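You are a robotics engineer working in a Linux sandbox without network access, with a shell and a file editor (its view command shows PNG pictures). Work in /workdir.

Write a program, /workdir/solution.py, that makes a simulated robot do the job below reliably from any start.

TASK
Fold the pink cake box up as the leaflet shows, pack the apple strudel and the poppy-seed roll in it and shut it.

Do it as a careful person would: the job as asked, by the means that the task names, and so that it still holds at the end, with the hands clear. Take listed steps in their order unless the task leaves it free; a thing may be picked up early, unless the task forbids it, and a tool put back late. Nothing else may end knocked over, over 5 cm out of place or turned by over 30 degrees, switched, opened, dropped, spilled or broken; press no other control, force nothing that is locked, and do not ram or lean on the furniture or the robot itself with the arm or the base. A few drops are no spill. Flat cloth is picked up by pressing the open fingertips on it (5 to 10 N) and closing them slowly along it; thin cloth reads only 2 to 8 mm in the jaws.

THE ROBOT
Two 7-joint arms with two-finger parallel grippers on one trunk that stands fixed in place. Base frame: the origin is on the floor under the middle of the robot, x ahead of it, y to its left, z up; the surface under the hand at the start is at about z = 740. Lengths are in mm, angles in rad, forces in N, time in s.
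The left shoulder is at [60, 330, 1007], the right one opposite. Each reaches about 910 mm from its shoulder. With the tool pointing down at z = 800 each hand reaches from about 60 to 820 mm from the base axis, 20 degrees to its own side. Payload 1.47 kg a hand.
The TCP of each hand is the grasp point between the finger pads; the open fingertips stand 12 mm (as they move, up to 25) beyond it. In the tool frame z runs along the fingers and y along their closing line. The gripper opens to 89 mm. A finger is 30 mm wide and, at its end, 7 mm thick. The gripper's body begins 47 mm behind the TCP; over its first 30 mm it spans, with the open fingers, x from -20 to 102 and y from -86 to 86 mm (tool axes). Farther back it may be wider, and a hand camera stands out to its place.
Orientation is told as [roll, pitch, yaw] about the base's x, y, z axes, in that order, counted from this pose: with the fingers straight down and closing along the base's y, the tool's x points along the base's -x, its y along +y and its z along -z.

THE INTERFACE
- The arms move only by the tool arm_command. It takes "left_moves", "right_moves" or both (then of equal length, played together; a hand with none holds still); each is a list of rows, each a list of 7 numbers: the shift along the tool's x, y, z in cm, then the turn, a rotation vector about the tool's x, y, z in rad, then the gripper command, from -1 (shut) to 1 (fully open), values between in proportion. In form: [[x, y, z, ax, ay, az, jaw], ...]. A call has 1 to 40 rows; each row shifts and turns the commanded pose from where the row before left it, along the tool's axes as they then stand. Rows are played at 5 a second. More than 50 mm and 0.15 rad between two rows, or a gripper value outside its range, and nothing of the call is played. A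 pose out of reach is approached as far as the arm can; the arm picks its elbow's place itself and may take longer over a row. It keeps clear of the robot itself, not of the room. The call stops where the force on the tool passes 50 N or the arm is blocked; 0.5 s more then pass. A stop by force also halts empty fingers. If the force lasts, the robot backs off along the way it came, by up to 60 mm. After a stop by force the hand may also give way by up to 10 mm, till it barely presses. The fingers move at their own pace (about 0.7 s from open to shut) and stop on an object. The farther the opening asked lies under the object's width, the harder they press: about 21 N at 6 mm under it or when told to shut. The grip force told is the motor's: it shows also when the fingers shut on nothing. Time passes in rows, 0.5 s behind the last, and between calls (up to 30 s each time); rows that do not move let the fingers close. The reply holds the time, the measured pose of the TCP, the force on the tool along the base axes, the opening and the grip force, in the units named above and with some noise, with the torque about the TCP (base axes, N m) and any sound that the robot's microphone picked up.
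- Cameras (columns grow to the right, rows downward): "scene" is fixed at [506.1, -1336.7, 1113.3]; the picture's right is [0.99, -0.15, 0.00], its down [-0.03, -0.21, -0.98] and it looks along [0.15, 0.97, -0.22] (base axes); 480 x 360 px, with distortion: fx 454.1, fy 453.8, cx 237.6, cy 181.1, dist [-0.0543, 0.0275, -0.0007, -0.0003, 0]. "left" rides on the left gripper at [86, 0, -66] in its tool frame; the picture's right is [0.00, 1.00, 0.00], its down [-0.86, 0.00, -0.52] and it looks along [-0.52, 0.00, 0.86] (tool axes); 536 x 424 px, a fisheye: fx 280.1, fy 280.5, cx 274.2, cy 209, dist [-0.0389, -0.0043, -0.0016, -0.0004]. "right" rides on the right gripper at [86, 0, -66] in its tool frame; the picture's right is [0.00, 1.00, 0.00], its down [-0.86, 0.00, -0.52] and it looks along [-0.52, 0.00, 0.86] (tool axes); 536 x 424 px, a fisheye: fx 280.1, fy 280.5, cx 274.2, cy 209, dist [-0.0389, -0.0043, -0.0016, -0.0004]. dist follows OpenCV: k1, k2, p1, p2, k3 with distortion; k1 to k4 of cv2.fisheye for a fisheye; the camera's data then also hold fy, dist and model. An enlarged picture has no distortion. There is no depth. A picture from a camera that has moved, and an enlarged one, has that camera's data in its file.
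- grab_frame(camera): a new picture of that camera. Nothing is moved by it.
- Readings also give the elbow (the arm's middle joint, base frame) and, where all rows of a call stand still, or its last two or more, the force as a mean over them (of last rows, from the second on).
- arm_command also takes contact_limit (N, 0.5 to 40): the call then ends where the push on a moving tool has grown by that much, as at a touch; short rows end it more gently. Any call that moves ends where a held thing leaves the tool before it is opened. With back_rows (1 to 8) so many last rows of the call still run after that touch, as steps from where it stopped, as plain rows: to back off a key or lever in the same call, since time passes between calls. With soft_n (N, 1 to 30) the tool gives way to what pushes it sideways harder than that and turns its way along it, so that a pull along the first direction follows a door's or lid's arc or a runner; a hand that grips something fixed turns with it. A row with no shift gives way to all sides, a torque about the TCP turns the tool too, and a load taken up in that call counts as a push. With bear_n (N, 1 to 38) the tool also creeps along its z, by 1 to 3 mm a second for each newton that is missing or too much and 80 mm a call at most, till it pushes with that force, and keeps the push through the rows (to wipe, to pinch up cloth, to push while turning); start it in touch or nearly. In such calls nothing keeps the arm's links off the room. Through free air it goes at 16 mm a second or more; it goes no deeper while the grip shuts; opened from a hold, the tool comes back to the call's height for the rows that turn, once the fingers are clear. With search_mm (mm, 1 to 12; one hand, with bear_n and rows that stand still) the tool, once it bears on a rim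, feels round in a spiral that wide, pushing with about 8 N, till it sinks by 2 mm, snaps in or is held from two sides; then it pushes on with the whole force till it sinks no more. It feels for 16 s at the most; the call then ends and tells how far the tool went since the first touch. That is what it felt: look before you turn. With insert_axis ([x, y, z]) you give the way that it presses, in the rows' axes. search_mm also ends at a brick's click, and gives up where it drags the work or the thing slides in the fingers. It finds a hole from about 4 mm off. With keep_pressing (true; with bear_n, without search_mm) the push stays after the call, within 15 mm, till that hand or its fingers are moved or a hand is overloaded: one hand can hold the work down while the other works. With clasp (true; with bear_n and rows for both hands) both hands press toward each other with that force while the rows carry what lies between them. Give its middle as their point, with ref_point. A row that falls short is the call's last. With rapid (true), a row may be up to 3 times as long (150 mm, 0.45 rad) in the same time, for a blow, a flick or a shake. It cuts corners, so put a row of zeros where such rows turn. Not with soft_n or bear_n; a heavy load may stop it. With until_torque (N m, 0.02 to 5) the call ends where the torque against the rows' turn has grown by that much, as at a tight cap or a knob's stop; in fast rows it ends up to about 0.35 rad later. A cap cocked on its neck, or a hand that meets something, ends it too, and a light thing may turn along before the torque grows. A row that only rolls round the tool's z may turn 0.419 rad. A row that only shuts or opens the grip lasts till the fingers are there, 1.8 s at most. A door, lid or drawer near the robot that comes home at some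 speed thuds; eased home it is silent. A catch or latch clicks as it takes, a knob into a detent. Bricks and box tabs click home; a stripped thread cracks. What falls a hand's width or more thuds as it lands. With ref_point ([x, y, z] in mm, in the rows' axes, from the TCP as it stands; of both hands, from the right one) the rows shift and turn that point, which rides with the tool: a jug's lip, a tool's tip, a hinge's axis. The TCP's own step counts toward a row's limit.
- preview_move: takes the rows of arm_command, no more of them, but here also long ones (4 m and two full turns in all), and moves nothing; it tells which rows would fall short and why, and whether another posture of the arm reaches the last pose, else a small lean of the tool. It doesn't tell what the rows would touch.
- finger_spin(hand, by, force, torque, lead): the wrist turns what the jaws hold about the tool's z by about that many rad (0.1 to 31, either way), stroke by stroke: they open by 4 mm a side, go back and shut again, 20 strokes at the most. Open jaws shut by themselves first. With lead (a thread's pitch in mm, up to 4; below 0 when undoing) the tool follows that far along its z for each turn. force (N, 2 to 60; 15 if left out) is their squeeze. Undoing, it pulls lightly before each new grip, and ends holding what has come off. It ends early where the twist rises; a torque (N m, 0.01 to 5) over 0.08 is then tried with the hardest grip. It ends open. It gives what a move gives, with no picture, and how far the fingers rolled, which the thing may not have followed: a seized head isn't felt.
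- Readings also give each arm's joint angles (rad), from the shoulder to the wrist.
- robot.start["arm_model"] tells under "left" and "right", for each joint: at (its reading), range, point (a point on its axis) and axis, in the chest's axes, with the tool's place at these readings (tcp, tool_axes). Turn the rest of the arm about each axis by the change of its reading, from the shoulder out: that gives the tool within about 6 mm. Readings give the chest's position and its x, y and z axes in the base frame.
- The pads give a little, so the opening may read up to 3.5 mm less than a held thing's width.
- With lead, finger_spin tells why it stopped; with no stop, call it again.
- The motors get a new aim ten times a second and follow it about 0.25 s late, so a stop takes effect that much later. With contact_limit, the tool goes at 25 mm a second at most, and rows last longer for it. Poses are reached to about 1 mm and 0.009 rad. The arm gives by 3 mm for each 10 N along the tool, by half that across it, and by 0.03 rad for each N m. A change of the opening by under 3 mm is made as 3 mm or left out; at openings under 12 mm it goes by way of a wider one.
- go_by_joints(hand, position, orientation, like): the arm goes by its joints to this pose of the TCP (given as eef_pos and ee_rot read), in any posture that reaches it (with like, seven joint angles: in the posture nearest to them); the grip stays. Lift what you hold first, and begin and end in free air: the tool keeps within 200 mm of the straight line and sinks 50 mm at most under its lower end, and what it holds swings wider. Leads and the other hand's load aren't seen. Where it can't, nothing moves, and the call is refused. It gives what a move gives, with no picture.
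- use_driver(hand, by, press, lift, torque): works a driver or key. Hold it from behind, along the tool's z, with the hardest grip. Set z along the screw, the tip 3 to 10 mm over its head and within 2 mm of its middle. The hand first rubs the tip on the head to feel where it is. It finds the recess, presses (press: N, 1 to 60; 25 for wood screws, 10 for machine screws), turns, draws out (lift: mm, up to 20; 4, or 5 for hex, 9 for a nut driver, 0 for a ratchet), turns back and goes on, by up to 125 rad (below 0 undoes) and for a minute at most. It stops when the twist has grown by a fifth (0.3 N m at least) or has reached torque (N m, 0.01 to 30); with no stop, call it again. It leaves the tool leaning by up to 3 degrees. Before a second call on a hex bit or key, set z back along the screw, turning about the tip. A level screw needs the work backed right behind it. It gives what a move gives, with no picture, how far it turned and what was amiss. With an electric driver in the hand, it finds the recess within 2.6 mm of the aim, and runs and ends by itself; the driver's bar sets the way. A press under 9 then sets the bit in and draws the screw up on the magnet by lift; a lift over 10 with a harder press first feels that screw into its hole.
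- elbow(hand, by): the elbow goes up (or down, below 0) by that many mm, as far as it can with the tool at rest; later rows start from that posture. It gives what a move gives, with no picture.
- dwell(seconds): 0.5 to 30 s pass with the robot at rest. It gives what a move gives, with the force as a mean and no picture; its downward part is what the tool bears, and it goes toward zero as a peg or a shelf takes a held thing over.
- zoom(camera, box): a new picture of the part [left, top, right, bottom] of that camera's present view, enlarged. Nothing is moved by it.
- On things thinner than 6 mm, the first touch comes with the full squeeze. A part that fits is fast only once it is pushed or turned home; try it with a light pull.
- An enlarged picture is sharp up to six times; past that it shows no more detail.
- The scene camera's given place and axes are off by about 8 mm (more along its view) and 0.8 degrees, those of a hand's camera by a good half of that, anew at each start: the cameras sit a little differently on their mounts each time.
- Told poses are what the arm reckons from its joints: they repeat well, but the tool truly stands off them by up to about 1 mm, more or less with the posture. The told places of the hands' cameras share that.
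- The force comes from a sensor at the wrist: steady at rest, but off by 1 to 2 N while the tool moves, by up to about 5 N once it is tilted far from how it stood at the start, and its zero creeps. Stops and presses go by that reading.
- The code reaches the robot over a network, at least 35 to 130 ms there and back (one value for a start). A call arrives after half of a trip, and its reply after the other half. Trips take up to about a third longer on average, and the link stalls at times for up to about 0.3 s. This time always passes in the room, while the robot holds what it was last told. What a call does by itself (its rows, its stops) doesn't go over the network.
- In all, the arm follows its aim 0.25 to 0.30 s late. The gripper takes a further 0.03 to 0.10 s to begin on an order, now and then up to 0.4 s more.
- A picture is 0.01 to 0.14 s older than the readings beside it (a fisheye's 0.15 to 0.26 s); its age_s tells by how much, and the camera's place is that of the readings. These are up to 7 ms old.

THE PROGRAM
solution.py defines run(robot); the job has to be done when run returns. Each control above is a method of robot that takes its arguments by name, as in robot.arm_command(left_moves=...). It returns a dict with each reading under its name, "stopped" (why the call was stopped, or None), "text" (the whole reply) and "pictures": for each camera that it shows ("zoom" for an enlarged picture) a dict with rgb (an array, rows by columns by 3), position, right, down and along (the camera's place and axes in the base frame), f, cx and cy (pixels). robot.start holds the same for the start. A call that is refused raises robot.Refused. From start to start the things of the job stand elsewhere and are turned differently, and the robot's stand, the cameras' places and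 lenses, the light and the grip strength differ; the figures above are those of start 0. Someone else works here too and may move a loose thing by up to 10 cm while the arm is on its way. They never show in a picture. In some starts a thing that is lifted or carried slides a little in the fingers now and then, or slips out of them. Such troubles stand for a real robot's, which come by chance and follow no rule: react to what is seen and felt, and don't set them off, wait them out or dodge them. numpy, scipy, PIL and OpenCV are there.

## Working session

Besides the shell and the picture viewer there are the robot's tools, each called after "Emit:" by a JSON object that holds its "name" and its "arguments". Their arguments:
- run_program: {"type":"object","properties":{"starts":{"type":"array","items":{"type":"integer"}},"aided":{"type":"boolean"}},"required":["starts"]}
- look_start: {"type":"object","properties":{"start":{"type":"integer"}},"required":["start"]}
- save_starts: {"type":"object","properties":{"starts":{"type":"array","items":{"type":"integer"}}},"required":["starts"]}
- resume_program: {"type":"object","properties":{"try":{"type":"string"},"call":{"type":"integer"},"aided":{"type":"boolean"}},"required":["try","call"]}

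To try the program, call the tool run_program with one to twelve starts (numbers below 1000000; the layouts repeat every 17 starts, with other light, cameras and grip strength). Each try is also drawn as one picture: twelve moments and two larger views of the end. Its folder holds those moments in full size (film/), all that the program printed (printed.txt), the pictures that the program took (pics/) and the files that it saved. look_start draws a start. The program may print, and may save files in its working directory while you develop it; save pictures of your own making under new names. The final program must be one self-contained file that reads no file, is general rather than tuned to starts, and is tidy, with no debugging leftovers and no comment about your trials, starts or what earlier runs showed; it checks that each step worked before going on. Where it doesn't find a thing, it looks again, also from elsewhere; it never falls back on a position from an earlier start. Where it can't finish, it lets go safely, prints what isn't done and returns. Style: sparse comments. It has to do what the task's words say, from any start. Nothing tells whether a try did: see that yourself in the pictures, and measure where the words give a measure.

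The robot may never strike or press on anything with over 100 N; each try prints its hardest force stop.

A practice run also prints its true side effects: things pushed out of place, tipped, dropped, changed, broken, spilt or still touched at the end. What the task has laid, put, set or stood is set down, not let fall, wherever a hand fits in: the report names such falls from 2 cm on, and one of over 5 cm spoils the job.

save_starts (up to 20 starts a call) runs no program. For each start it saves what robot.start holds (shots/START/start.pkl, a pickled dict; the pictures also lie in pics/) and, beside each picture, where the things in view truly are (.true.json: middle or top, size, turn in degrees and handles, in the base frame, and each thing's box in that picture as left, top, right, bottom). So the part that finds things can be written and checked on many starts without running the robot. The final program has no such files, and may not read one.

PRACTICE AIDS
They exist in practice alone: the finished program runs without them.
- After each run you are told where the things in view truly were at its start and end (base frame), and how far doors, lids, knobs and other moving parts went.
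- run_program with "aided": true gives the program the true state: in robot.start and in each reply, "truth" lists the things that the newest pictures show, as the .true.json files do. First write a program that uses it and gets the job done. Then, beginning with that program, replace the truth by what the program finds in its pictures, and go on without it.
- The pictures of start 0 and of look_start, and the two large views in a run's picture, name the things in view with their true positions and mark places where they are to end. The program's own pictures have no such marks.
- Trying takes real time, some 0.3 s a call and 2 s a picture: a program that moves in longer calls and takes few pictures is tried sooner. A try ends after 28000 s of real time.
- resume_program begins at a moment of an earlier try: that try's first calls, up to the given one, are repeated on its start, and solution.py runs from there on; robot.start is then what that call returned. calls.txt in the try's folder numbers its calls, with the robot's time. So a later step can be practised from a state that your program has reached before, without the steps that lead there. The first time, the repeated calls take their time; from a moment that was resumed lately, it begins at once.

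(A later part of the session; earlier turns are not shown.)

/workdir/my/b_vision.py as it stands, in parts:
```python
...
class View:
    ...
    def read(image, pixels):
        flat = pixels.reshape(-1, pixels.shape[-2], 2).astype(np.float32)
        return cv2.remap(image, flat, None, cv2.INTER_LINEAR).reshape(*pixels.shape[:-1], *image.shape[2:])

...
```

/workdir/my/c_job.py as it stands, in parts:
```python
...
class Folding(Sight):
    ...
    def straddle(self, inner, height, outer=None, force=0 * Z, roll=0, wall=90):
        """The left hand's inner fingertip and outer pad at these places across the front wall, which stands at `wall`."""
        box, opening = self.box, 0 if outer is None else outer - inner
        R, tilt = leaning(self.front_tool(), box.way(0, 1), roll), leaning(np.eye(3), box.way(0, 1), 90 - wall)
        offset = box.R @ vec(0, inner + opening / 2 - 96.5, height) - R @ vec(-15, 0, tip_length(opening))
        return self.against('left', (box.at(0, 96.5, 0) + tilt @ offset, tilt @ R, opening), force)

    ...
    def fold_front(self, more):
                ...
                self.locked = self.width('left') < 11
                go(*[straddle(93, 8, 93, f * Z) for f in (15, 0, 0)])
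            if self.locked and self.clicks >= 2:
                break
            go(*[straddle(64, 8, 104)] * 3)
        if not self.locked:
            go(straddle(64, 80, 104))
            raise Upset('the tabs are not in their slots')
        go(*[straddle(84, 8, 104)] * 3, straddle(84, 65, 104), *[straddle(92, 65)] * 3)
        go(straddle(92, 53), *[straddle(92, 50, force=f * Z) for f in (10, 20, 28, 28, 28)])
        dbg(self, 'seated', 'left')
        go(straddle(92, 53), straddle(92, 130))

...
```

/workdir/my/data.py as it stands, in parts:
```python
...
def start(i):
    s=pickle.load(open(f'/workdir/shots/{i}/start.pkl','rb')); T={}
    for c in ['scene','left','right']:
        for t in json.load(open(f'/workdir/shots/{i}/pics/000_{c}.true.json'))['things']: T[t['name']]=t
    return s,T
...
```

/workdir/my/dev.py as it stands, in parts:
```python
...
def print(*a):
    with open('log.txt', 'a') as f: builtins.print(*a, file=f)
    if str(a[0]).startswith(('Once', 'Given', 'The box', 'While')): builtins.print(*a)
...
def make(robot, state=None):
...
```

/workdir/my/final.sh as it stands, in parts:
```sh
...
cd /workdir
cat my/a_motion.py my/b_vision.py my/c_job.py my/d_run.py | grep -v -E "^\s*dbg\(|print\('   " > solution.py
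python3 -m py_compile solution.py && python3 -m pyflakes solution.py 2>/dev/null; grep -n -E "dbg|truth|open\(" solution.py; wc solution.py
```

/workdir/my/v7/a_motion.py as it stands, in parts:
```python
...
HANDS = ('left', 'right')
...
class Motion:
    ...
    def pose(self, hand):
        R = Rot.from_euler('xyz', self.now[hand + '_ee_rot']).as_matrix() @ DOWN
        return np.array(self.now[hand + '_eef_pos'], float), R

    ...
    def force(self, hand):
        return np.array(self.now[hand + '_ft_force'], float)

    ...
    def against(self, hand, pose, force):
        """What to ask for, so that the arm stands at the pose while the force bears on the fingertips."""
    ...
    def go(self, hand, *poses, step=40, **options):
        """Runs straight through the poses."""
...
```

```bash
cd /workdir; cat > my/calls.sh <<'E'
#!/bin/bash
awk '{print $1,$2,$4}' /workdir/runs/$1/calls.txt | sed 's/arm_command/a/; s/go_by_joints/J/; s/grab_frame/G/; s/dwell/d/' | awk -v a=${2:-0} -v b=${3:-9999} '$1>=a && $1<=b {printf "%s", ($3=="G"||$3=="J")?" "$1":"$3"("int($2)")":$3}' | fold -w 200; echo
E
chmod +x my/calls.sh; my/calls.sh 098_start216 60 260; echo; my/calls.sh 098_start217 60 460; ls runs/098_start216/pics | head -60 | tr '\n' ' '
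```

```text
 60:G(109) 61:J(113) 62:J(115)d 64:G(117) 65:J(119)a 67:J(123)aaaaad 74:G(133)aaaaadaa 83:J(158) 84:J(160)ad 87:G(163) 88:J(165)d 90:G(166) 91:J(169)a 93:J(174)aaad 98:G(181)aaaadaa 106:J(204) 107:J(2
06)ad 110:G(210) 111:J(212)d 113:G(214) 114:J(218)a 116:J(222)aaad 121:G(230)aaaaaaaa 130:J(250) 131:J(252)ad 134:G(255) 135:J(258) 136:J(260) 137:J(264)aaaad 143:G(272)aaaaaaaa 152:J(294) 153:J(297)a
d 156:G(300) 157:J(302) 158:J(305) 159:J(309)aaaaad 166:G(319)aaaaaaaaaaaaaaaaaa 185:J(357) 186:J(359)ad 189:G(362) 190:J(364)d 192:G(366) 193:J(370)aaaaa 199:J(383)ad 202:G(386) 203:J(389)aaaaa 209:J
(401)ad 212:G(404) 213:J(406)aaaaa 219:J(417)ad 222:G(420) 223:J(423) 224:J(425) 225:J(429)aaaad 231:G(438)aadaa 237:J(455)aa 240:J(460)ad 243:G(463) 244:J(464)d 246:G(465) 247:J(470)aaaa 252:J(488)ad
 255:G(495)aaaad

aaaa 64:J(118)ad 67:G(121) 68:J(124)aaaaa 74:J(137)ad 77:G(139) 78:J(142) 79:J(144)d 81:G(145) 82:J(148)d 84:G(149) 85:J(154)d 87:G(155) 88:J(159) 89:J(161)d 91:G(162) 92:J(165)a 94:J(169)aaaad 100:G(
179)aaaaa 106:J(189) 107:J(191)ad 110:G(194) 111:J(196)d 113:G(197) 114:J(200)a 116:J(205)aaaad 122:G(214)aaaaaadaa 132:J(239) 133:J(242)ad 136:G(246) 137:J(247)d 139:G(248) 140:J(251)a 142:J(255)aaad
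 147:G(263)aaaadaa 155:J(284) 156:J(287)ad 159:G(289) 160:J(291)d 162:G(292) 163:J(297)a 165:J(300)aaad 170:G(307)aaaaaaaa 179:J(327) 180:J(329)ad 183:G(332) 184:J(334) 185:J(336) 186:J(339)aaaad 192:
G(347)aaaaaaaa 201:J(368) 202:J(371)ad 205:G(373) 206:J(375) 207:J(378) 208:J(381)aaaaad 215:G(390)aaaaaaaaaaaaaaaa 232:J(424) 233:J(426)ad 236:G(428) 237:J(431)d 239:G(432) 240:J(437)aaaaa 246:J(449)
ad 249:G(452) 250:J(455)aaaaa 256:J(467)ad 259:G(470) 260:J(473) 261:J(474) 262:J(478)aaaad 268:G(486)aadaa 274:J(502)aa 277:J(508)ad 280:G(511) 281:J(513)d 283:G(514) 284:J(519)aaa 288:J(536)ad 291:G
(545)aaaadaa 299:J(566)aa 302:J(574)ad 305:G(576) 306:J(578)d 308:G(579) 309:J(582) 310:J(584)aa 313:J(599)aad 317:G(607)aaaadaa 325:J(630)aa 328:J(638) 329:J(640)ad 332:G(643) 333:J(644)d 335:G(646) 
336:J(649) 337:J(652)aa 340:J(666)aad 344:G(674)aaaadaa 352:J(697)aa 355:J(703) 356:J(705)ad 359:G(708) 360:J(709)d 362:G(710) 363:J(714)d 365:G(715) 366:J(717)d 368:G(718) 369:J(722)d 371:G(723) 372:
J(726) 373:J(727)ad 376:G(730) 377:J(732)aad 381:G(735)aaaddddaad 392:G(751)aaaaaaaaadaa 405:J(768) 406:J(771)d 408:G(772) 409:J(776) 410:J(779)ad 413:G(782) 414:J(784) 415:J(787)d 417:G(788) 418:J(79
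1) 419:J(793)d 421:G(794) 422:J(795)aad 426:G(799)aaaddddaad 437:G(814)aaaaadaa 446:J(828) 447:J(830)d 449:G(831) 450:J(834) 451:J(836)ad 454:G(840) 455:J(842) 456:J(845)d 458:G(846) 459:J(849)a
000_left.json 000_left.png 000_right.json 000_right.png 000_scene.json 000_scene.png 005_left.json 005_left.png 010_right.json 010_right.png 014_right.json 014_right.png 017_right.json 017_right.png 021_right.json 021_right.png 034_right.json 034_right.png 047_right.json 047_right.png 051_right.json 051_right.png 064_right.json 064_right.png 069_left.json 069_left.png 073_left.json 073_left.png 077_left.json 077_left.png 082_right.json 082_right.png 094_right.json 094_right.png 110_right.json 110_right.png 113_right.json 113_right.png 123_right.json 123_right.png 137_right.json 137_right.png 141_right.json 141_right.png 150_right.json 150_right.png 165_right.json 165_right.png 175_left.json 175_left.png 190_right.json 190_right.png 201_left.json 201_left.png 226_right.json 226_right.png 229_right.json 229_right.png 240_right.json 240_right.png 
```

View /workdir/runs/098_start216/film.png

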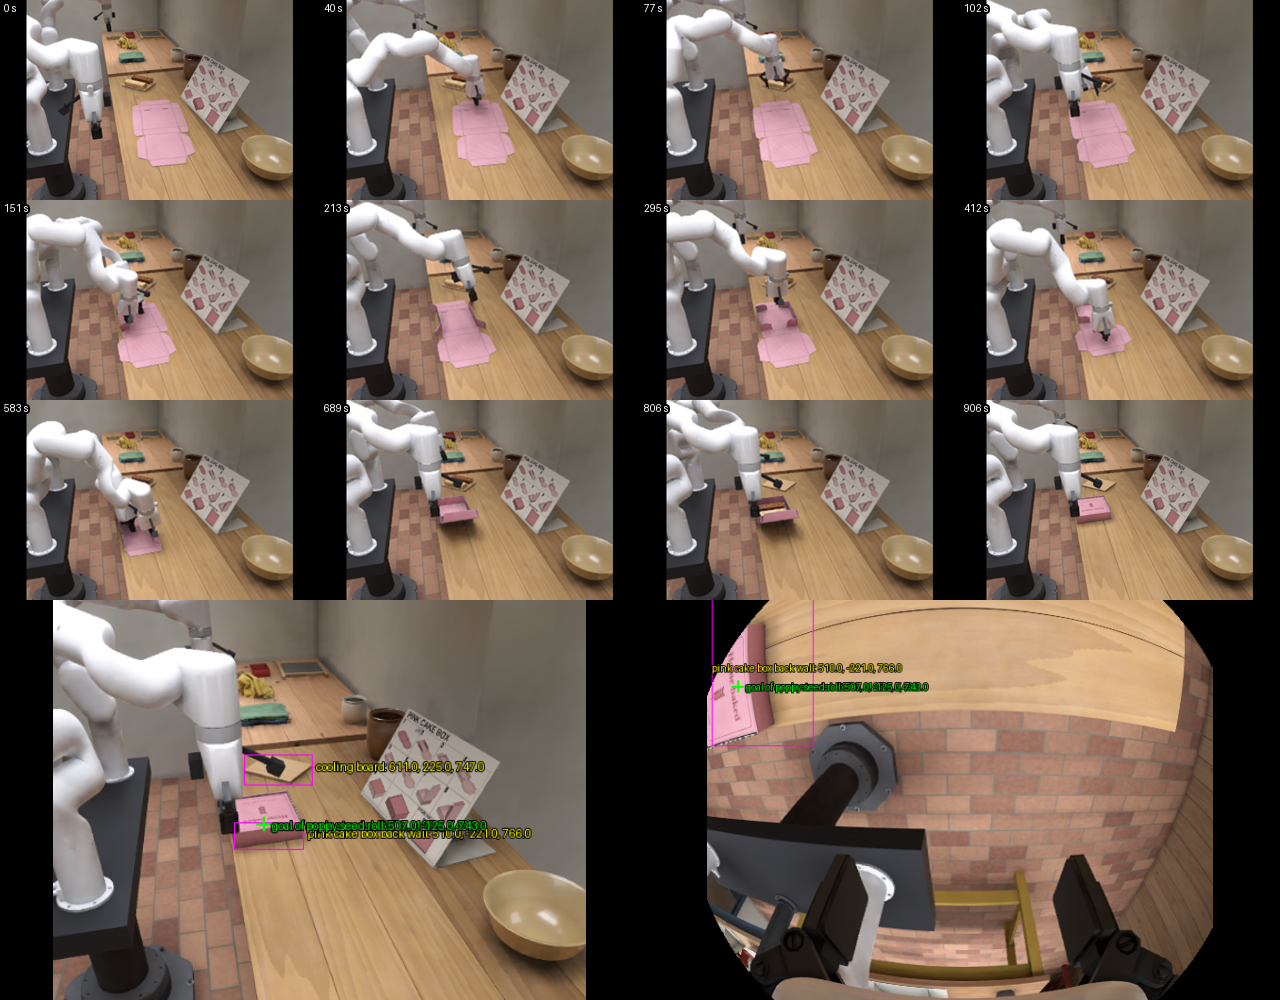

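```bash
cd /workdir; for d in runs/0[7-9]*; do [ -f $d/log.txt ] && grep -q seated $d/log.txt && echo "$(basename $d) $(awk '/ open p=/{f=1} f&&/(down|shut|rolled|pinched|seated) p=/{printf "%s:", $2; for(i=3;i<=NF;i++) if($i~/^(w=|walltop|innerwall)/) printf "%s ", $i} f&&/SOUND/{n=gsub(/click/,""); printf "[%dc] ", n} /seated/{exit}' $d/log.txt | sed 's/walltop/T/g; s/innerwall/I/g')"; done | cut -c1-200 | tail -42
cat <<'E' | my/build.sh
def run(robot):
    t = robot.start['text'].splitlines()
    builtins.print([l for l in t if 'heard' in l or 'left_gripper' in l or 'left_ft' in l or 'stop' in l])
    for c in ('scene', 'left'):
        r = robot.grab_frame(camera=c)
        builtins.print([(x['name'][14:], x['now']) for x in r.get('truth') or [] if 'now' in x and ('wall' in x['name'] or 'ear' in x['name'])])
E
```

```text
077_start10 down:w=12.0 shut:w=9.2 I=110 [2c] pinched:w=9.7 T=80 I=100 seated:w=0.0 T=83 I=96 
077_start11 down:w=14.4 I=102 T=72 shut:w=9.1 I=109 [2c] pinched:w=9.1 I=100 T=80 seated:w=0.0 I=84 T=95 
077_start12 down:w=12.9 I=106 T=70 shut:w=9.7 I=109 [2c] pinched:w=9.7 I=100 T=81 seated:w=0.0 I=85 T=94 
077_start13 down:w=12.4 shut:w=9.2 I=110 [2c] pinched:w=9.5 I=100 T=80 seated:w=0.0 I=96 T=83 
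077_start16 down:w=14.4 shut:w=9.7 I=110 [2c] pinched:w=9.7 I=99 T=81 seated:w=0.0 I=84 T=95 
077_start2 down:w=14.3 I=101 T=72 shut:w=9.1 I=110 [2c] pinched:w=9.6 I=101 T=80 seated:w=0.0 I=85 T=94 
077_start7 down:w=14.4 I=102 T=72 shut:w=9.2 I=110 T=70 [2c] pinched:w=9.6 I=100 T=80 seated:w=0.0 I=85 T=94 
077_start9 down:w=13.7 I=103 T=71 shut:w=9.1 I=110 [2c] pinched:w=9.5 I=101 T=80 seated:w=0.0 I=85 T=94 
087_start0 down:w=11.9 shut:w=9.7 I=110 [2c] pinched:w=9.7 I=100 T=80 seated:w=0.0 I=84 T=95 
087_start1 down:w=14.3 I=101 T=72 shut:w=9.2 I=110 T=70 [2c] pinched:w=9.5 I=100 T=81 seated:w=0.0 I=85 T=94 
087_start2 down:w=14.8 I=100 T=72 shut:w=9.1 I=109 [2c] pinched:w=9.6 I=100 T=80 seated:w=0.0 I=84 T=95 
087_start3 down:w=11.2 shut:w=9.2 I=110 [2c] pinched:w=9.6 I=100 T=80 seated:w=0.0 I=95 T=84 
087_start4 [2c] down:w=12.2 shut:w=9.5 pinched:w=9.5 seated:w=0.0 I=85 T=94 
087_start5 down:w=13.5 T=71 I=103 shut:w=9.1 I=110 pinched:w=9.6 T=78 I=102 [2c] down:w=12.0 T=80 I=99 shut:w=9.6 pinched:w=9.6 seated:w=0.0 T=95 I=84 
087_start6 down:w=13.7 I=104 T=70 shut:w=9.2 I=110 pinched:w=9.2 I=103 T=77 down:w=13.2 I=101 T=79 shut:w=9.6 [2c] pinched:w=9.6 seated:w=0.0 I=84 T=95 
087_start7 down:w=14.4 I=102 T=72 shut:w=9.2 I=110 T=70 [2c] pinched:w=9.6 I=100 T=80 seated:w=0.0 I=84 T=95 
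089_start10 down:w=14.0 T=71 I=103 shut:w=9.7 I=110 [2c] pinched:w=9.7 T=80 I=100 seated:w=0.0 T=95 I=84 
089_start11 down:w=13.9 I=102 T=71 shut:w=9.6 I=110 [2c] pinched:w=9.6 I=100 T=81 seated:w=0.0 I=84 T=95 
089_start12 down:w=12.0 shut:w=9.2 I=110 [2c] pinched:w=9.7 I=101 T=80 seated:w=0.0 I=85 T=95 
090_start10 down:w=12.0 shut:w=9.7 I=110 [2c] pinched:w=9.7 T=80 I=100 seated:w=0.0 T=95 I=86 
090_start11 down:w=12.0 shut:w=9.6 I=110 [2c] pinched:w=9.6 I=100 T=81 seated:w=0.0 I=85 T=95 
090_start12 down:w=13.1 I=104 T=70 shut:w=9.2 I=110 pinched:w=9.7 I=101 T=79 [2c] seated:w=0.0 I=84 T=95 
097_start10 down:w=14.0 T=71 I=102 shut:w=9.2 I=110 [2c] pinched:w=9.7 T=81 I=100 seated:w=0.0 T=95 I=84 
097_start13 down:w=12.1 shut:w=9.2 I=110 [2c] pinched:w=9.5 I=100 T=80 seated:w=0.0 I=86 T=94 
097_start8 down:w=12.4 [2c] shut:w=9.7 T=80 pinched:w=9.7 seated:w=0.0 T=95 I=84 
```

Emit:
{"name": "resume_program", "arguments": {"try": "098_start216", "call": 182, "aided": true}}

```text
start 216: the program ran to its end; ended at 351 s after 2 calls; force stops 0; side effects: cake box is still touched; cake box inner is still touched; cake box roll is still touched; picture: runs/099_start216/film.png
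truly, at the start (base frame, mm): pink cake box middle [641.0, -218.0, 741.0], turned 174.0 degrees; apple strudel middle [583.0, 194.0, 769.0], turned 48.0 degrees; pink cake box inside top [640.0, -220.0, 743.0], turned 174.0 degrees; poppy-seed roll middle [639.0, 256.0, 769.0], turned 48.0 degrees; folded green t-shirt middle [648.0, 770.0, 771.0], turned -89.0 degrees; folded blue t-shirt middle [640.0, 761.0, 750.0], turned -91.0 degrees; pink cake box right lid wing middle [509.0, -444.0, 741.0], turned to 0.0 degrees (shut 90.0, open 0.0); pink cake box lid flap middle [602.0, -563.0, 741.0], turned to 0.0 degrees (shut 90.0, open 0.0); pink cake box lid middle [614.0, -453.0, 741.0], turned to 0.0 degrees (shut 90.0, open 0.0); pink cake box right back ear middle [512.0, -325.0, 741.0], turned to 0.0 degrees (shut 90.0, open 0.0)
truly, at the end (base frame, mm): pink cake box middle [521.0, -196.0, 741.0], turned -178.0 degrees; apple strudel middle [583.0, 194.0, 769.0], turned 48.0 degrees; pink cake box inside top [521.0, -198.0, 743.0], turned -178.0 degrees; poppy-seed roll middle [639.0, 256.0, 769.0], turned 48.0 degrees; pink cake box wall top middle [518.0, -103.0, 790.0], turned to 82.4 degrees (shut 90.0, open 0.0); pink cake box inner wall middle [518.0, -107.0, 767.0], turned to 96.7 degrees (shut 90.0, open 0.0); pink cake box front wall middle [518.0, -100.0, 766.0], turned to 89.5 degrees (shut 90.0, open 0.0); pink cake box back wall middle [525.0, -317.0, 742.0], turned to 0.2 degrees (shut 90.0, open 0.0); pink cake box left front ear middle [580.0, -101.0, 765.0], turned to 89.6 degrees (shut 90.0, open 0.0); pink cake box left back ear middle [588.0, -289.0, 765.0], turned to 86.1 degrees (shut 90.0, open 0.0); pink cake box right back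 ear middle [460.0, -294.0, 765.0], turned to 84.3 degrees (shut 90.0, open 0.0); pink cake box right front ear middle [456.0, -105.0, 765.0], turned to 89.6 degrees (shut 90.0, open 0.0); pink cake box left side middle [612.0, -193.0, 766.0], turned to 90.5 degrees (shut 90.0, open 0.0); pink cake box right side middle [430.0, -199.0, 766.0], turned to 90.5 degrees (shut 90.0, open 0.0); pink cake box lid middle [529.0, -433.0, 742.0], turned to -0.3 degrees (shut 90.0, open 0.0); pink cake box left lid wing middle [635.0, -432.0, 742.0], turned to 0.1 degrees (shut 90.0, open 0.0)
truly, parts that move: pink cake box right lid wing turns from 90 (shut) to 0 (open) degrees: 0 at the start, 0 to 0.2 on the way, 0.1 at the end; pink cake box lid flap turns from 90 (shut) to 0 (open) degrees: 0 at the start, 0 to 0.2 on the way, 0.1 at the end; pink cake box lid turns from 90 (shut) to 0 (open) degrees: 0 at the start, -0.3 to 0 on the way, -0.3 at the end; pink cake box right back ear turns from 90 (shut) to 0 (open) degrees: 0 at the start, -69.1 to 163.4 on the way, 84.3 at the end; pink cake box back wall turns from 90 (shut) to 0 (open) degrees: -0 at the start, -0 to 0.2 on the way, 0.2 at the end; pink cake box left lid wing turns from 90 (shut) to 0 (open) degrees: 0 at the start, 0 to 0.2 on the way, 0.1 at the end; pink cake box inner wall turns from 90 (shut) to 0 (open) degrees: 0 at the start, 0 to 101.1 on the way, 96.7 at the end; pink cake box wall top turns from 90 (shut) to 0 (open) degrees: -0 at the start, -0 to 98 on the way, 82.4 at the end
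['left_ft_force: [0.7, -8.4, 14.8]', 'left_gripper_width: 0.0']
[('wall top', 82.3), ('inner wall', 96.7), ('front wall', 89.5), ('back wall', 0.2), ('left front ear', 89.6), ('left back ear', 86.1), ('right back ear', 84.3), ('right front ear', 89.6)]
[('wall top', 82.4), ('inner wall', 96.7), ('front wall', 89.5), ('back wall', 0.2), ('left front ear', 89.6), ('left back ear', 86.1), ('right back ear', 84.3), ('right front ear', 89.6)]
```

```bash
cd /workdir; for d in runs/077_start1[0-3] runs/087_start[0-4] runs/097*; do echo "$(basename $d) $(grep -h -m1 'seated p' $d/log.txt | cut -c1-130)"; done; echo; grep -A7 -m1 ' down p' runs/087_start3/log.txt | cut -c1-170;  grep -A7 -m1 ' down p' runs/087_start2/log.txt | cut -c1-170
```

```text
077_start10 319 seated p=[ 2.9 87.1 68.5] e=[  1.  -11.4  16.1] F=[ 0.4 -7.9 15.1] w=0.0 walltop=83 innerwall=96 |520 -250 -2
077_start11 376 seated p=[ 7.2 90.6 75.7] e=[ 5.3 -8.  22.4] F=[ 2.  -2.9 24.6] w=0.0 innerwall=84 walltop=95 |536 -197 -1
077_start12 393 seated p=[ 6.3 91.5 77.7] e=[ 3.6 -7.6 23.6] F=[-2.8  0.5 28. ] w=0.0 innerwall=85 walltop=94 |518 -199 1
077_start13 384 seated p=[ 2.8 87.  68.1] e=[  0.6 -11.9  14.1] F=[ 0.1 -9.3 13.7] w=0.0 innerwall=96 walltop=83 |516 -196 -2
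087_start0 338 seated p=[ 7.2 91.6 75.8] e=[ 4.9 -7.3 21.7] F=[ 0.2 -1.6 24.6] w=0.0 innerwall=84 walltop=95 |516 -195 -1
087_start1 327 seated p=[ 5.5 91.2 77.3] e=[ 3.  -7.7 23.8] F=[-2.4  0.9 27.1] w=0.0 innerwall=85 walltop=94 |529 -215 2
087_start2 341 seated p=[ 7.8 90.5 75.7] e=[ 5.7 -8.3 22.3] F=[ 0.7 -1.7 24.8] w=0.0 innerwall=84 walltop=95 |538 -199 0
087_start3 364 seated p=[ 2.5 87.2 67. ] e=[  0.5 -11.5  13.9] F=[ 1.4 -7.9 13. ] w=0.0 innerwall=95 walltop=84 fwall=89 |518 -227 -2
087_start4 422 seated p=[ 5.5 91.8 75.6] e=[ 3.6 -6.9 22.2] F=[-1.1 -1.  27.2] w=0.0 innerwall=85 walltop=94 |538 -197 -2
097_start10 477 seated p=[ 6.6 90.  76.1] e=[ 4.5 -8.7 23.4] F=[ 1.5 -2.5 25.3] w=0.0 walltop=95 innerwall=84 |517 -250 -1
097_start13 554 seated p=[ 5.8 90.5 75.8] e=[ 3.5 -8.5 22. ] F=[-1.3 -1.4 25.8] w=0.0 innerwall=86 walltop=94 |521 -197 -1
097_start8 537 seated p=[ 7.1 91.1 75.6] e=[ 5.1 -7.5 23.2] F=[ 1.1 -1.1 23.8] w=0.0 walltop=95 innerwall=84 |524 -253 0

355 down p=[ 5.9 97.4 38.7] e=[-2.8 -2.9 -2.3] F=[-1.1 -3.9 -3.9] w=11.2  |518 -227 -2
357 shut p=[ 6.5 97.9 39.2] e=[ 0.3  4.9 -0.7] F=[-1.7  6.7  0.6] w=9.2 innerwall=110 |518 -227 -2
  SOUND heard: click, click
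358 pinched p=[ 7.7 97.7 34.6] e=[ 6.5 -2.9 24.4] F=[-4.5  7.9 29.2] w=9.6 innerwall=100 walltop=80 |518 -227 -2
364 seated p=[ 2.5 87.2 67. ] e=[  0.5 -11.5  13.9] F=[ 1.4 -7.9 13. ] w=0.0 innerwall=95 walltop=84 fwall=89 |518 -227 -2
    v24 pink  share=0.99 doubt=1.0 err=[-1.3  1.2 -1.1] wall top=93/84
386 dragged p=[ -3.8 152.5  27.1] e=[0.8 0.1 3.5] F=[-1.1 -3.5  9.4] w=0.0  |517 -145 0
    v25 pink  share=1.00 doubt=0.9 err=[-0.8  1.5 -1. ] wall top=90/84 inner wall=90/95
333 down p=[ 4.7 94.8 37.1] e=[-4.  -5.5 -3.9] F=[ 0.3 -8.  -5. ] w=14.8 Rfear=90 innerwall=100 walltop=72 fwall=89 Rside=90 Lside=90 Lfear=90 |538 -198 1
334 shut p=[ 5.6 97.  36.9] e=[-0.7  4.  -3. ] F=[-2.1  4.8  1.4] w=9.1 innerwall=109 |538 -198 0
  SOUND heard: click, click
336 pinched p=[ 6.3 96.5 34.5] e=[ 5.  -4.3 24. ] F=[-5.2  7.1 32. ] w=9.6 innerwall=100 walltop=80 |538 -198 0
341 seated p=[ 7.8 90.5 75.7] e=[ 5.7 -8.3 22.3] F=[ 0.7 -1.7 24.8] w=0.0 innerwall=84 walltop=95 |538 -199 0
    v23 pink  share=0.98 doubt=1.0 err=[0.8 0.6 0.3] inner wall=93/84 far front ear=84/90
363 dragged p=[  2.1 127.3  27.5] e=[ 1.6 -0.7  4. ] F=[-1.1 -3.4  9.1] w=0.0  |537 -139 1
    v24 pink  share=0.98 doubt=1.0 err=[1.1 0.1 0. ] wall top=90/95 inner wall=90/84
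```

```bash
cd /workdir; cat <<'E' | my/build.sh
def run(robot):
    job = make(robot)
    p, R, _ = job.aim['left']; job.aim['left'] = p, R, 0
    p = p + 3 * Y
    job.go('left', (p, R, 0), (p - 12 * Z, R, 0), *[job.against('left', (p - 15 * Z, R, 0), f * Z) for f in (10, 20, 28, 28, 28)])
    builtins.print(job.pose('left')[0] - p, job.force('left'))
    job.go('left', (p - 12 * Z, R, 0), (p + 60 * Z, R, 0))
    r = robot.grab_frame(camera='scene')
    builtins.print([(x['name'][14:], x['now']) for x in r.get('truth') or [] if 'now' in x and ('wall' in x['name'])])
E
```

```text
(no output)
```

Emit:
{"name": "resume_program", "arguments": {"try": "098_start216", "call": 181, "aided": true}}

```text
start 216: the program ran to its end; ended at 353 s after 3 calls; force stops 0; side effects: cake box is still touched; picture: runs/100_start216/film.png
truly, at the start (base frame, mm): pink cake box middle [641.0, -218.0, 741.0], turned 174.0 degrees; apple strudel middle [583.0, 194.0, 769.0], turned 48.0 degrees; pink cake box inside top [640.0, -220.0, 743.0], turned 174.0 degrees; poppy-seed roll middle [639.0, 256.0, 769.0], turned 48.0 degrees; folded green t-shirt middle [648.0, 770.0, 771.0], turned -89.0 degrees; folded blue t-shirt middle [640.0, 761.0, 750.0], turned -91.0 degrees; pink cake box right lid wing middle [509.0, -444.0, 741.0], turned to 0.0 degrees (shut 90.0, open 0.0); pink cake box lid flap middle [602.0, -563.0, 741.0], turned to 0.0 degrees (shut 90.0, open 0.0); pink cake box lid middle [614.0, -453.0, 741.0], turned to 0.0 degrees (shut 90.0, open 0.0); pink cake box right back ear middle [512.0, -325.0, 741.0], turned to 0.0 degrees (shut 90.0, open 0.0)
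truly, at the end (base frame, mm): pink cake box middle [521.0, -196.0, 741.0], turned -178.0 degrees; apple strudel middle [583.0, 194.0, 769.0], turned 48.0 degrees; pink cake box inside top [521.0, -198.0, 743.0], turned -178.0 degrees; poppy-seed roll middle [639.0, 256.0, 769.0], turned 48.0 degrees; pink cake box back wall middle [525.0, -317.0, 742.0], turned to 0.3 degrees (shut 90.0, open 0.0); pink cake box left back ear middle [588.0, -289.0, 765.0], turned to 86.1 degrees (shut 90.0, open 0.0); pink cake box right back ear middle [460.0, -294.0, 765.0], turned to 84.3 degrees (shut 90.0, open 0.0); pink cake box wall top middle [518.0, -103.0, 789.0], turned to 94.7 degrees (shut 90.0, open 0.0); pink cake box left side middle [612.0, -193.0, 766.0], turned to 90.5 degrees (shut 90.0, open 0.0); pink cake box right side middle [430.0, -199.0, 766.0], turned to 90.5 degrees (shut 90.0, open 0.0); pink cake box front wall middle [517.0, -99.0, 766.0], turned to 89.4 degrees (shut 90.0, open 0.0); pink cake box inner wall middle [518.0, -107.0, 765.0], turned to 84.4 degrees (shut 90.0, open 0.0); pink cake box left front ear middle [580.0, -101.0, 765.0], turned to 89.6 degrees (shut 90.0, open 0.0); pink cake box right front ear middle [456.0, -105.0, 765.0], turned to 89.6 degrees (shut 90.0, open 0.0); pink cake box lid middle [529.0, -432.0, 742.0], turned to -0.3 degrees (shut 90.0, open 0.0); pink cake box left lid wing middle [635.0, -432.0, 742.0], turned to 0.1 degrees (shut 90.0, open 0.0)
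truly, parts that move: pink cake box right lid wing turns from 90 (shut) to 0 (open) degrees: 0 at the start, 0 to 0.2 on the way, 0.1 at the end; pink cake box lid flap turns from 90 (shut) to 0 (open) degrees: 0 at the start, 0 to 0.2 on the way, 0.1 at the end; pink cake box lid turns from 90 (shut) to 0 (open) degrees: 0 at the start, -0.3 to 0 on the way, -0.3 at the end; pink cake box right back ear turns from 90 (shut) to 0 (open) degrees: 0 at the start, -69.1 to 163.4 on the way, 84.3 at the end; pink cake box back wall turns from 90 (shut) to 0 (open) degrees: -0 at the start, -0 to 0.3 on the way, 0.3 at the end; pink cake box left lid wing turns from 90 (shut) to 0 (open) degrees: 0 at the start, 0 to 0.2 on the way, 0.1 at the end; pink cake box inner wall turns from 90 (shut) to 0 (open) degrees: 0 at the start, 0 to 101.1 on the way, 84.4 at the end; pink cake box wall top turns from 90 (shut) to 0 (open) degrees: -0 at the start, -0 to 98 on the way, 94.7 at the end
[  1.3  -1.6 -16.1] [ 0.9 -3.4 24.1]
[('back wall', 0.3), ('wall top', 94.7), ('front wall', 89.4), ('inner wall', 84.4)]
```

```bash
cd /workdir; python3 - <<'E'
p='my/c_job.py'; s=open(p).read()
old="""straddle(84, 65, 104), *[straddle(92, 65)] * 3)
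        go(straddle(92, 53), *[straddle(92, 50, force=f * Z) for f in (10, 20, 28, 28, 28)])
        dbg(self, 'seated', 'left')
        go(straddle(92, 53), straddle(92, 130))"""
assert old in s
s=s.replace(old, old.replace('(92,','(95,'))
open(p,'w').write(s)
E
grep -B12 -A3 -m1 'passed its limit' runs/090_start10/log.txt | cut -c1-170
cat <<'E' | my/build.sh
def run(robot):
    job = make(robot)
    for h in HANDS: job.aim[h] = (*job.aim[h][:2], 0)
    def push(d):
        p, R, _ = job.aim['right']
        job.go('right', *[(p + d * X, R, 0)] * 2)
        builtins.print(d, job.force('left'), job.now['left_wrist_torque'], job.pose('left')[0], job.force('right'), job.pose('right')[0], job.now['left_finger_force'])
    try:
        for d in (2, -2, 2, 1, 1, -4, 3, 1, 1, 1, 1, 1, -5, 4, 2, 2):
            push(d)
    except Upset as u:
        builtins.print(d, u)
E
```

```text
    v11 pink  share=0.96 doubt=1.2 err=[-0.3 -1.2  0.1] mount=[ 0.6  4.3  0.4  0.3 -0.1  0. ]
    v12 pink  share=1.00 doubt=0.7 err=[-1.5 -1.   0.4]
  -- in fold_side near
  -- SHOVED pink cake box -80 29
119 hold p=[31.7 42.2 31.1] e=[10.1 -4.5 24. ] F=[ 5.6  2.4 25.6] w=0.0  |520 -253 -3
    v13 pink  share=0.00 doubt=2.8 err=[-81.8  27.8   3.5]
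Once more: the pink cake box has moved
    v15 pink  share=0.41 doubt=1.1 err=[-49.1   1.9  -0.1] near side=98/0
    v15 pink  share=0.97 doubt=0.6 err=[-2.  -0.2 -0.6]
147 hold p=[32.4 42.5 31.1] e=[10.5 -3.9 26.9] F=[ 5.1  1.3 24.2] w=0.0  |519 -253 -2
    v16 pink  share=0.98 doubt=1.1 err=[-0.9 -0.3 -0.6]
151 catch p=[-142.1   23.2   26.6] e=[-7.7  0.7 -3.1] F=[-9.9  1.3  0.7] w=0.0 5.1  |519 -253 -2
  STOP stopped in row 2 (left hand): the force on the tool passed its limit at 50 N (the readings are from after the stop); the commanded pose is now the measured one
Once more: stopped in row 2 (left hand): the force on the tool passed its limit at 50 N (the readings are from after the stop); the commanded pose is now the measured one
    v18 pink  share=0.98 doubt=0.5 err=[-0.9 -1.2 -0.1]
176 dragged p=[-12.2 129.5  26.7] e=[ 3.5 -0.3  4.3] F=[ 3.1 -1.   6.9] w=0.0  |515 -252 -1
```

Emit:
{"name": "resume_program", "arguments": {"try": "093_start211", "call": 72, "aided": true}}

```text
start 211: the program ran to its end; ended at 142 s after 16 calls; force stops 0; side effects: cake box is still touched; cake box right side is still touched; picture: runs/101_start211/film.png
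truly, at the start (base frame, mm): pink cake box middle [645.0, -90.0, 741.0], turned -171.0 degrees; apple strudel middle [701.0, 250.0, 769.0], turned -29.0 degrees; pink cake box inside top [645.0, -91.0, 743.0], turned -171.0 degrees; poppy-seed roll middle [774.0, 209.0, 769.0], turned -29.0 degrees; pink cake box right side middle [531.0, -107.0, 741.0], turned to 0.0 degrees (shut 90.0, open 0.0); pink cake box right back ear middle [549.0, -226.0, 741.0], turned to 0.0 degrees (shut 90.0, open 0.0); pink cake box right front ear middle [512.0, 14.0, 741.0], turned to -0.0 degrees (shut 90.0, open 0.0); pink cake box back wall middle [663.0, -209.0, 741.0], turned to -0.0 degrees (shut 90.0, open 0.0); pink cake box front wall middle [627.0, 30.0, 741.0], turned to -0.0 degrees (shut 90.0, open 0.0); pink cake box right lid wing middle [577.0, -343.0, 741.0], turned to 0.0 degrees (shut 90.0, open 0.0); pink cake box wall top middle [622.0, 57.0, 741.0], turned to -0.0 degrees (shut 90.0, open 0.0); pink cake box inner wall middle [618.0, 83.0, 741.0], turned to 0.0 degrees (shut 90.0, open 0.0); pink cake box lid middle [681.0, -323.0, 741.0], turned to 0.0 degrees (shut 90.0, open 0.0); pink cake box left side middle [759.0, -72.0, 741.0], turned to 0.0 degrees (shut 90.0, open 0.0); pink cake box left back ear middle [777.0, -191.0, 741.0], turned to 0.0 degrees (shut 90.0, open 0.0); pink cake box left front ear middle [741.0, 49.0, 741.0], turned to -0.0 degrees (shut 90.0, open 0.0)
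truly, at the end (base frame, mm): pink cake box middle [571.0, -197.0, 742.0], turned 180.0 degrees; apple strudel middle [701.0, 250.0, 769.0], turned -29.0 degrees; pink cake box inside top [571.0, -198.0, 743.0], turned 180.0 degrees; poppy-seed roll middle [774.0, 209.0, 769.0], turned -29.0 degrees; pink cake box right side middle [455.0, -196.0, 741.0], turned to -0.4 degrees (shut 90.0, open 0.0); pink cake box front wall middle [571.0, -76.0, 742.0], turned to 0.0 degrees (shut 90.0, open 0.0); pink cake box left side middle [687.0, -197.0, 742.0], turned to 0.1 degrees (shut 90.0, open 0.0); pink cake box right front ear middle [456.0, -74.0, 741.0], turned to 0.1 degrees (shut 90.0, open 0.0); pink cake box wall top middle [571.0, -48.0, 742.0], turned to 0.1 degrees (shut 90.0, open 0.0); pink cake box left front ear middle [687.0, -74.0, 742.0], turned to 0.1 degrees (shut 90.0, open 0.0); pink cake box inner wall middle [572.0, -21.0, 742.0], turned to 0.0 degrees (shut 90.0, open 0.0); pink cake box right back ear middle [455.0, -316.0, 741.0], turned to 0.1 degrees (shut 90.0, open 0.0); pink cake box back wall middle [571.0, -317.0, 742.0], turned to 0.0 degrees (shut 90.0, open 0.0); pink cake box left back ear middle [686.0, -317.0, 742.0], turned to 0.0 degrees (shut 90.0, open 0.0); pink cake box right lid wing middle [464.0, -436.0, 742.0], turned to 0.3 degrees (shut 90.0, open 0.0); pink cake box lid middle [570.0, -433.0, 742.0], turned to -0.0 degrees (shut 90.0, open 0.0)
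truly, parts that move: pink cake box right side turns from 90 (shut) to 0 (open) degrees: 0 at the start, -0.5 to 0.5 on the way, -0.4 at the end; pink cake box right back ear turns from 90 (shut) to 0 (open) degrees: 0 at the start, 0 to 0.1 on the way, 0.1 at the end; pink cake box right front ear turns from 90 (shut) to 0 (open) degrees: -0 at the start, -0 to 0.1 on the way, 0.1 at the end; pink cake box back wall turns from 90 (shut) to 0 (open) degrees: -0 at the start, -0 to 0.1 on the way, 0 at the end; pink cake box front wall turns from 90 (shut) to 0 (open) degrees: -0 at the start, -0 to -0 on the way, 0 at the end; pink cake box right lid wing turns from 90 (shut) to 0 (open) degrees: 0 at the start, 0 to 0.3 on the way, 0.3 at the end; pink cake box wall top turns from 90 (shut) to 0 (open) degrees: -0 at the start, -0 to 0.1 on the way, 0.1 at the end; pink cake box inner wall turns from 90 (shut) to 0 (open) degrees: 0 at the start, 0 to 0 on the way, 0 at the end
2 [ 5.4  0.7 25.7] [0.04, -0.09, 0.01] [ 600.5 -154.6  770.4] [-15.5   0.8   1. ] [ 425.1 -170.1  765.6] 20.9
-2 [ 5.7  0.7 25.7] [0.03, -0.06, 0.0] [ 600.5 -154.6  770.4] [-12.5   1.5  -0.6] [ 425.  -170.2  765.6] 21.6
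2 [ 5.8  0.6 25.6] [0.03, -0.08, 0.0] [ 600.6 -154.6  770.4] [-15.1  -0.3   0.4] [ 425.2 -170.3  765.5] 21.4
1 [ 6.1  0.4 25.4] [0.03, -0.09, 0.01] [ 600.7 -154.6  770.4] [-15.8   1.    0.9] [ 425.4 -170.6  765.5] 20.7
1 [ 7.2  0.2 25.4] [0.01, -0.13, 0.01] [ 601.  -154.7  770.3] [-17.4   0.3   2. ] [ 425.8 -170.8  765.5] 20.8
-4 [ 7.3  0.  25.3] [0.02, -0.11, -0.02] [ 601.1 -154.7  770.2] [-11.1   0.9  -0.6] [ 425.2 -170.8  766. ] 21.6
3 [ 7.3  0.  25.1] [-0.02, -0.16, -0.01] [ 601.1 -154.7  770.3] [-15.4  -0.2   1. ] [ 425.6 -170.8  765.5] 20.9
1 [ 7.6 -0.1 24.9] [-0.01, -0.16, -0.02] [ 601.1 -154.6  770.3] [-17.5   0.4   2.2] [ 425.9 -170.9  765.5] 20.7
1 [ 7.8 -0.2 25. ] [0.0, -0.16, -0.02] [ 601.2 -154.6  770.3] [-18.9  -0.6   3.2] [ 426.2 -171.   765.3] 21.3
1 [ 8.  -0.3 24.8] [0.0, -0.15, -0.02] [ 601.3 -154.6  770.3] [-19.1  -0.7   3.6] [ 426.3 -171.   765.3] 20.9
1 [ 8.8 -0.6 24.4] [-0.02, -0.19, 0.0] [ 601.5 -154.7  770.3] [-20.2  -0.1   4.1] [ 427.  -171.   765.2] 20.9
1 [ 9.4 -0.7 24.1] [-0.03, -0.19, -0.01] [ 601.8 -154.7  770.3] [-20.7   0.    4.7] [ 427.4 -171.2  765.2] 21.1
-5 [ 9.8 -1.4 23.9] [-0.06, -0.21, -0.03] [ 601.8 -154.6  770.3] [-14.3  -1.1   1. ] [ 426.9 -171.2  765.3] 20.9
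4 [10.1 -1.7 23.6] [-0.05, -0.21, -0.02] [ 601.9 -154.6  770.3] [-19.7  -1.1   4.2] [ 427.4 -171.2  765.2] 21.4
2 [10.8 -1.9 23.4] [-0.05, -0.24, -0.01] [ 602.6 -154.1  770.1] [-21.7  -0.7   5.1] [ 428.2 -171.3  765.1] 21.3
2 [12.2 -1.5 23.1] [-0.07, -0.27, -0.04] [ 603.4 -153.6  770.2] [-22.7  -1.5   5.2] [ 429.8 -171.4  765.2] 21.4
```

```bash
cd /workdir; my/calls.sh 098_start215 60 400; echo; my/calls.sh 098_start220 40 340; grep -h -c "lost the panel" runs/08[7-9]*/log.txt runs/09*/log.txt | tr '\n' ' '; echo; grep -h "pried" runs/087*/log.txt runs/097*/log.txt | awk '{k=$NF; print}' | sed -E 's/^[0-9]+ pried p=\[([^]]*)\] e=\[[^]]*\] F=\[([^]]*)\] w=[0-9.]+ ([-0-9.]+).*/\1 | \2 | \3/' | awk '{k=sprintf("%d_%d", ($1>60?1:($1<-60?-1:0)), ($2>100?2:($2>-100?1:($2>-300?0:-1)))); a[k]=a[k] sprintf("(%.0f %.0f %.0f; %.0f) ", $5,$6,$7,$9)} END{for(k in a) print k, a[k]}' | cut -c1-330
```

```text
aaaa 64:J(123)ad 67:G(126) 68:J(129)aaaaa 74:J(142)ad 77:G(145) 78:J(148) 79:J(151)d 81:G(152) 82:J(156)d 84:G(157) 85:J(161)d 87:G(163) 88:J(167) 89:J(169)d 91:G(170) 92:J(173)a 94:J(177)aaaad 100:G(
186)aaaaaadaa 110:J(212) 111:J(214)ad 114:G(217) 115:J(219)d 117:G(221) 118:J(224)a 120:J(228)aaad 125:G(236)aaaadaa 133:J(259) 134:J(262)ad 137:G(265) 138:J(268)d 140:G(269) 141:J(273)a 143:J(277)aaa
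d 148:G(285)aaaaaaaa 157:J(307) 158:J(309)ad 161:G(312) 162:J(315) 163:J(318) 164:J(322)aaaaad 171:G(332)aaaaaaaa 180:J(354) 181:J(357)ad 184:G(360) 185:J(362) 186:J(365) 187:J(368)aaaad 193:G(377)aaa
aaaaaaaaaaaaa 210:J(412) 211:J(414)ad 214:G(417) 215:J(419)d 217:G(421) 218:J(426)aaaaa 224:J(439)ad 227:G(442) 228:J(445)aaaaa 234:J(457)ad 237:G(460) 238:J(463) 239:J(465) 240:J(467)aaaaad 247:G(478
)aadaa 253:J(496)aa 256:J(501)ad 259:G(504) 260:J(505)d 262:G(506) 263:J(511)aaaa 268:J(529)ad 271:G(538)aaa 275:J(549)aa 278:J(556)ad 281:G(559) 282:J(561)d 284:G(563) 285:J(569)aaaa 290:J(587)ad 293
:G(595)aaaaadaa 302:J(620)aa 305:J(628)ad 308:G(631) 309:J(632)d 311:G(633) 312:J(636) 313:J(639)aa 316:J(656)aad 320:G(665)aaaadaa 328:J(689)aa 331:J(696) 332:J(698)ad 335:G(701) 336:J(702)d 338:G(70
3) 339:J(707) 340:J(709)aa 343:J(724)aad 347:G(733)aaaadaa 355:J(754)aa 358:J(761) 359:J(763)ad 362:G(766) 363:J(768)d 365:G(769) 366:J(774)d 368:G(775) 369:J(777)d 371:G(778) 372:J(783)d 374:G(784) 3
75:J(788) 376:J(789)ad 379:G(792) 380:J(795)aad 384:G(799)aaaddddaad 395:G(816)aaaaa

d 41:G(69) 42:J(71)a 44:J(76)aaaaad 51:G(86)aaaadaa 59:J(109) 60:J(112)ad 63:G(115) 64:J(116)d 66:G(117) 67:J(120)a 69:J(124)aaaad 75:G(132)aaaaadaa 84:J(156) 85:J(159)ad 88:G(162) 89:J(164)d 91:G(165
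) 92:J(168)a 94:J(172)aaad 99:G(179)aaaaaaaa 108:J(201) 109:J(204)ad 112:G(206) 113:J(208) 114:J(211) 115:J(214)aaaad 121:G(222)aaaaaaaa 130:J(243) 131:J(245)ad 134:G(248) 135:J(250) 136:J(252) 137:J(
254)aaaad 143:G(263)aaaaaaaaaaaaaaaa 160:J(295) 161:J(297)ad 164:G(300) 165:J(302)d 167:G(303) 168:J(308)aaaaa 174:J(321)ad 177:G(324) 178:J(327)aaaaa 184:J(339)ad 187:G(341) 188:J(344) 189:J(346) 190
:J(349)aaaad 196:G(358)aadaa 202:J(375)aa 205:J(380)ad 208:G(383) 209:J(385)d 211:G(386) 212:J(391)aaaa 217:J(409)ad 220:G(418)aaaa 225:J(429)aa 228:J(436)ad 231:G(439) 232:J(441)d 234:G(442) 235:J(44
8)aaa 239:J(465)ad 242:G(473)aaaaadaa 251:J(496)aa 254:J(503)ad 257:G(506) 258:J(508)d 260:G(509) 261:J(513) 262:J(516)aa 265:J(533)aad 269:G(541)aaaaaaadaa 280:J(567)aa 283:J(573) 284:J(575)ad 287:G(
579) 288:J(581)d 290:G(582) 291:J(586) 292:J(588)aa 295:J(604)aad 299:G(612)aaaaadaa 308:J(634)aa 311:J(640) 312:J(642)ad 315:G(645) 316:J(647)d 318:G(649) 319:J(652)d 321:G(654) 322:J(656)d 324:G(657
) 325:J(660)d 327:G(661) 328:J(665) 329:J(667)ad 332:G(669) 333:J(671)aad 337:G(675)aaa
0 0 0 0 0 0 0 0 0 0 0 0 0 0 0 0 0 0 0 0 0 0 0 
-1_0 (-10 -2 8; 5) (-10 1 8; 6) (-14 2 11; 3) (-11 2 7; 4) (-15 2 10; 4) (-10 2 10; 4) (-10 0 9; 5) (-13 4 10; 4) (-10 6 10; 5) (-10 1 10; 4) (-10 1 9; 4) 
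-1_1 (-12 -2 10; 4) (-10 -3 7; 7) (-12 -2 9; 4) (-11 -1 9; 6) (-11 -1 7; 6) (-11 -3 9; 7) (-11 -2 9; 5) (-11 -2 8; 6) (-12 -2 11; 7) (-11 -1 8; 6) (-11 -2 8; 5) 
0_-1 (-1 -13 11; 4) (-2 -10 13; 4) (1 -11 12; 4) (-1 -11 11; 4) (-1 -9 11; 5) (1 -12 11; 6) (-1 -12 12; 5) (-0 -11 10; 5) (2 -11 12; 6) (-0 -12 11; 5) (-0 -12 11; 5) 
0_2 (-0 9 6; 6) (1 8 6; 5) (0 8 6; 5) (2 8 5; 5) (1 8 6; 4) (0 8 6; 5) (-0 8 6; 6) (0 10 6; 4) (-0 8 6; 4) (1 6 6; 5) (1 8 5; 5) 
1_0 (12 -1 8; 4) (12 -0 8; 3) (13 0 8; 4) (12 -1 8; 3) (11 -1 8; 4) (13 -2 8; 3) (12 -1 8; 4) (12 -1 9; 3) (13 -1 10; 4) (13 -2 8; 4) (12 -1 8; 5) 
1_1 (11 -1 9; 5) (10 -1 9; 4) (12 -1 9; 6) (11 -2 10; 4) (10 -1 8; 5) (12 -1 10; 4) (12 -1 9; 4) (11 -2 10; 4) (11 -2 10; 6) (12 -0 9; 5) (10 -2 9; 8) 
```

```bash
cd /workdir; cat <<'E' | my/build.sh
def run(robot):
    t = robot.start['text'].splitlines()
    builtins.print([l for l in t if any(k in l for k in ('heard', 'eef', '_ft', 'stop', 'left_joint', 'left_ee_rot'))])
    r = robot.grab_frame(camera='left')
    builtins.print([(x['name'][14:], x.get('now'), x['centre'], x.get('yaw')) for x in r.get('truth') or [] if 'lid' in x['name']])
E
```

```text
(no output)
```

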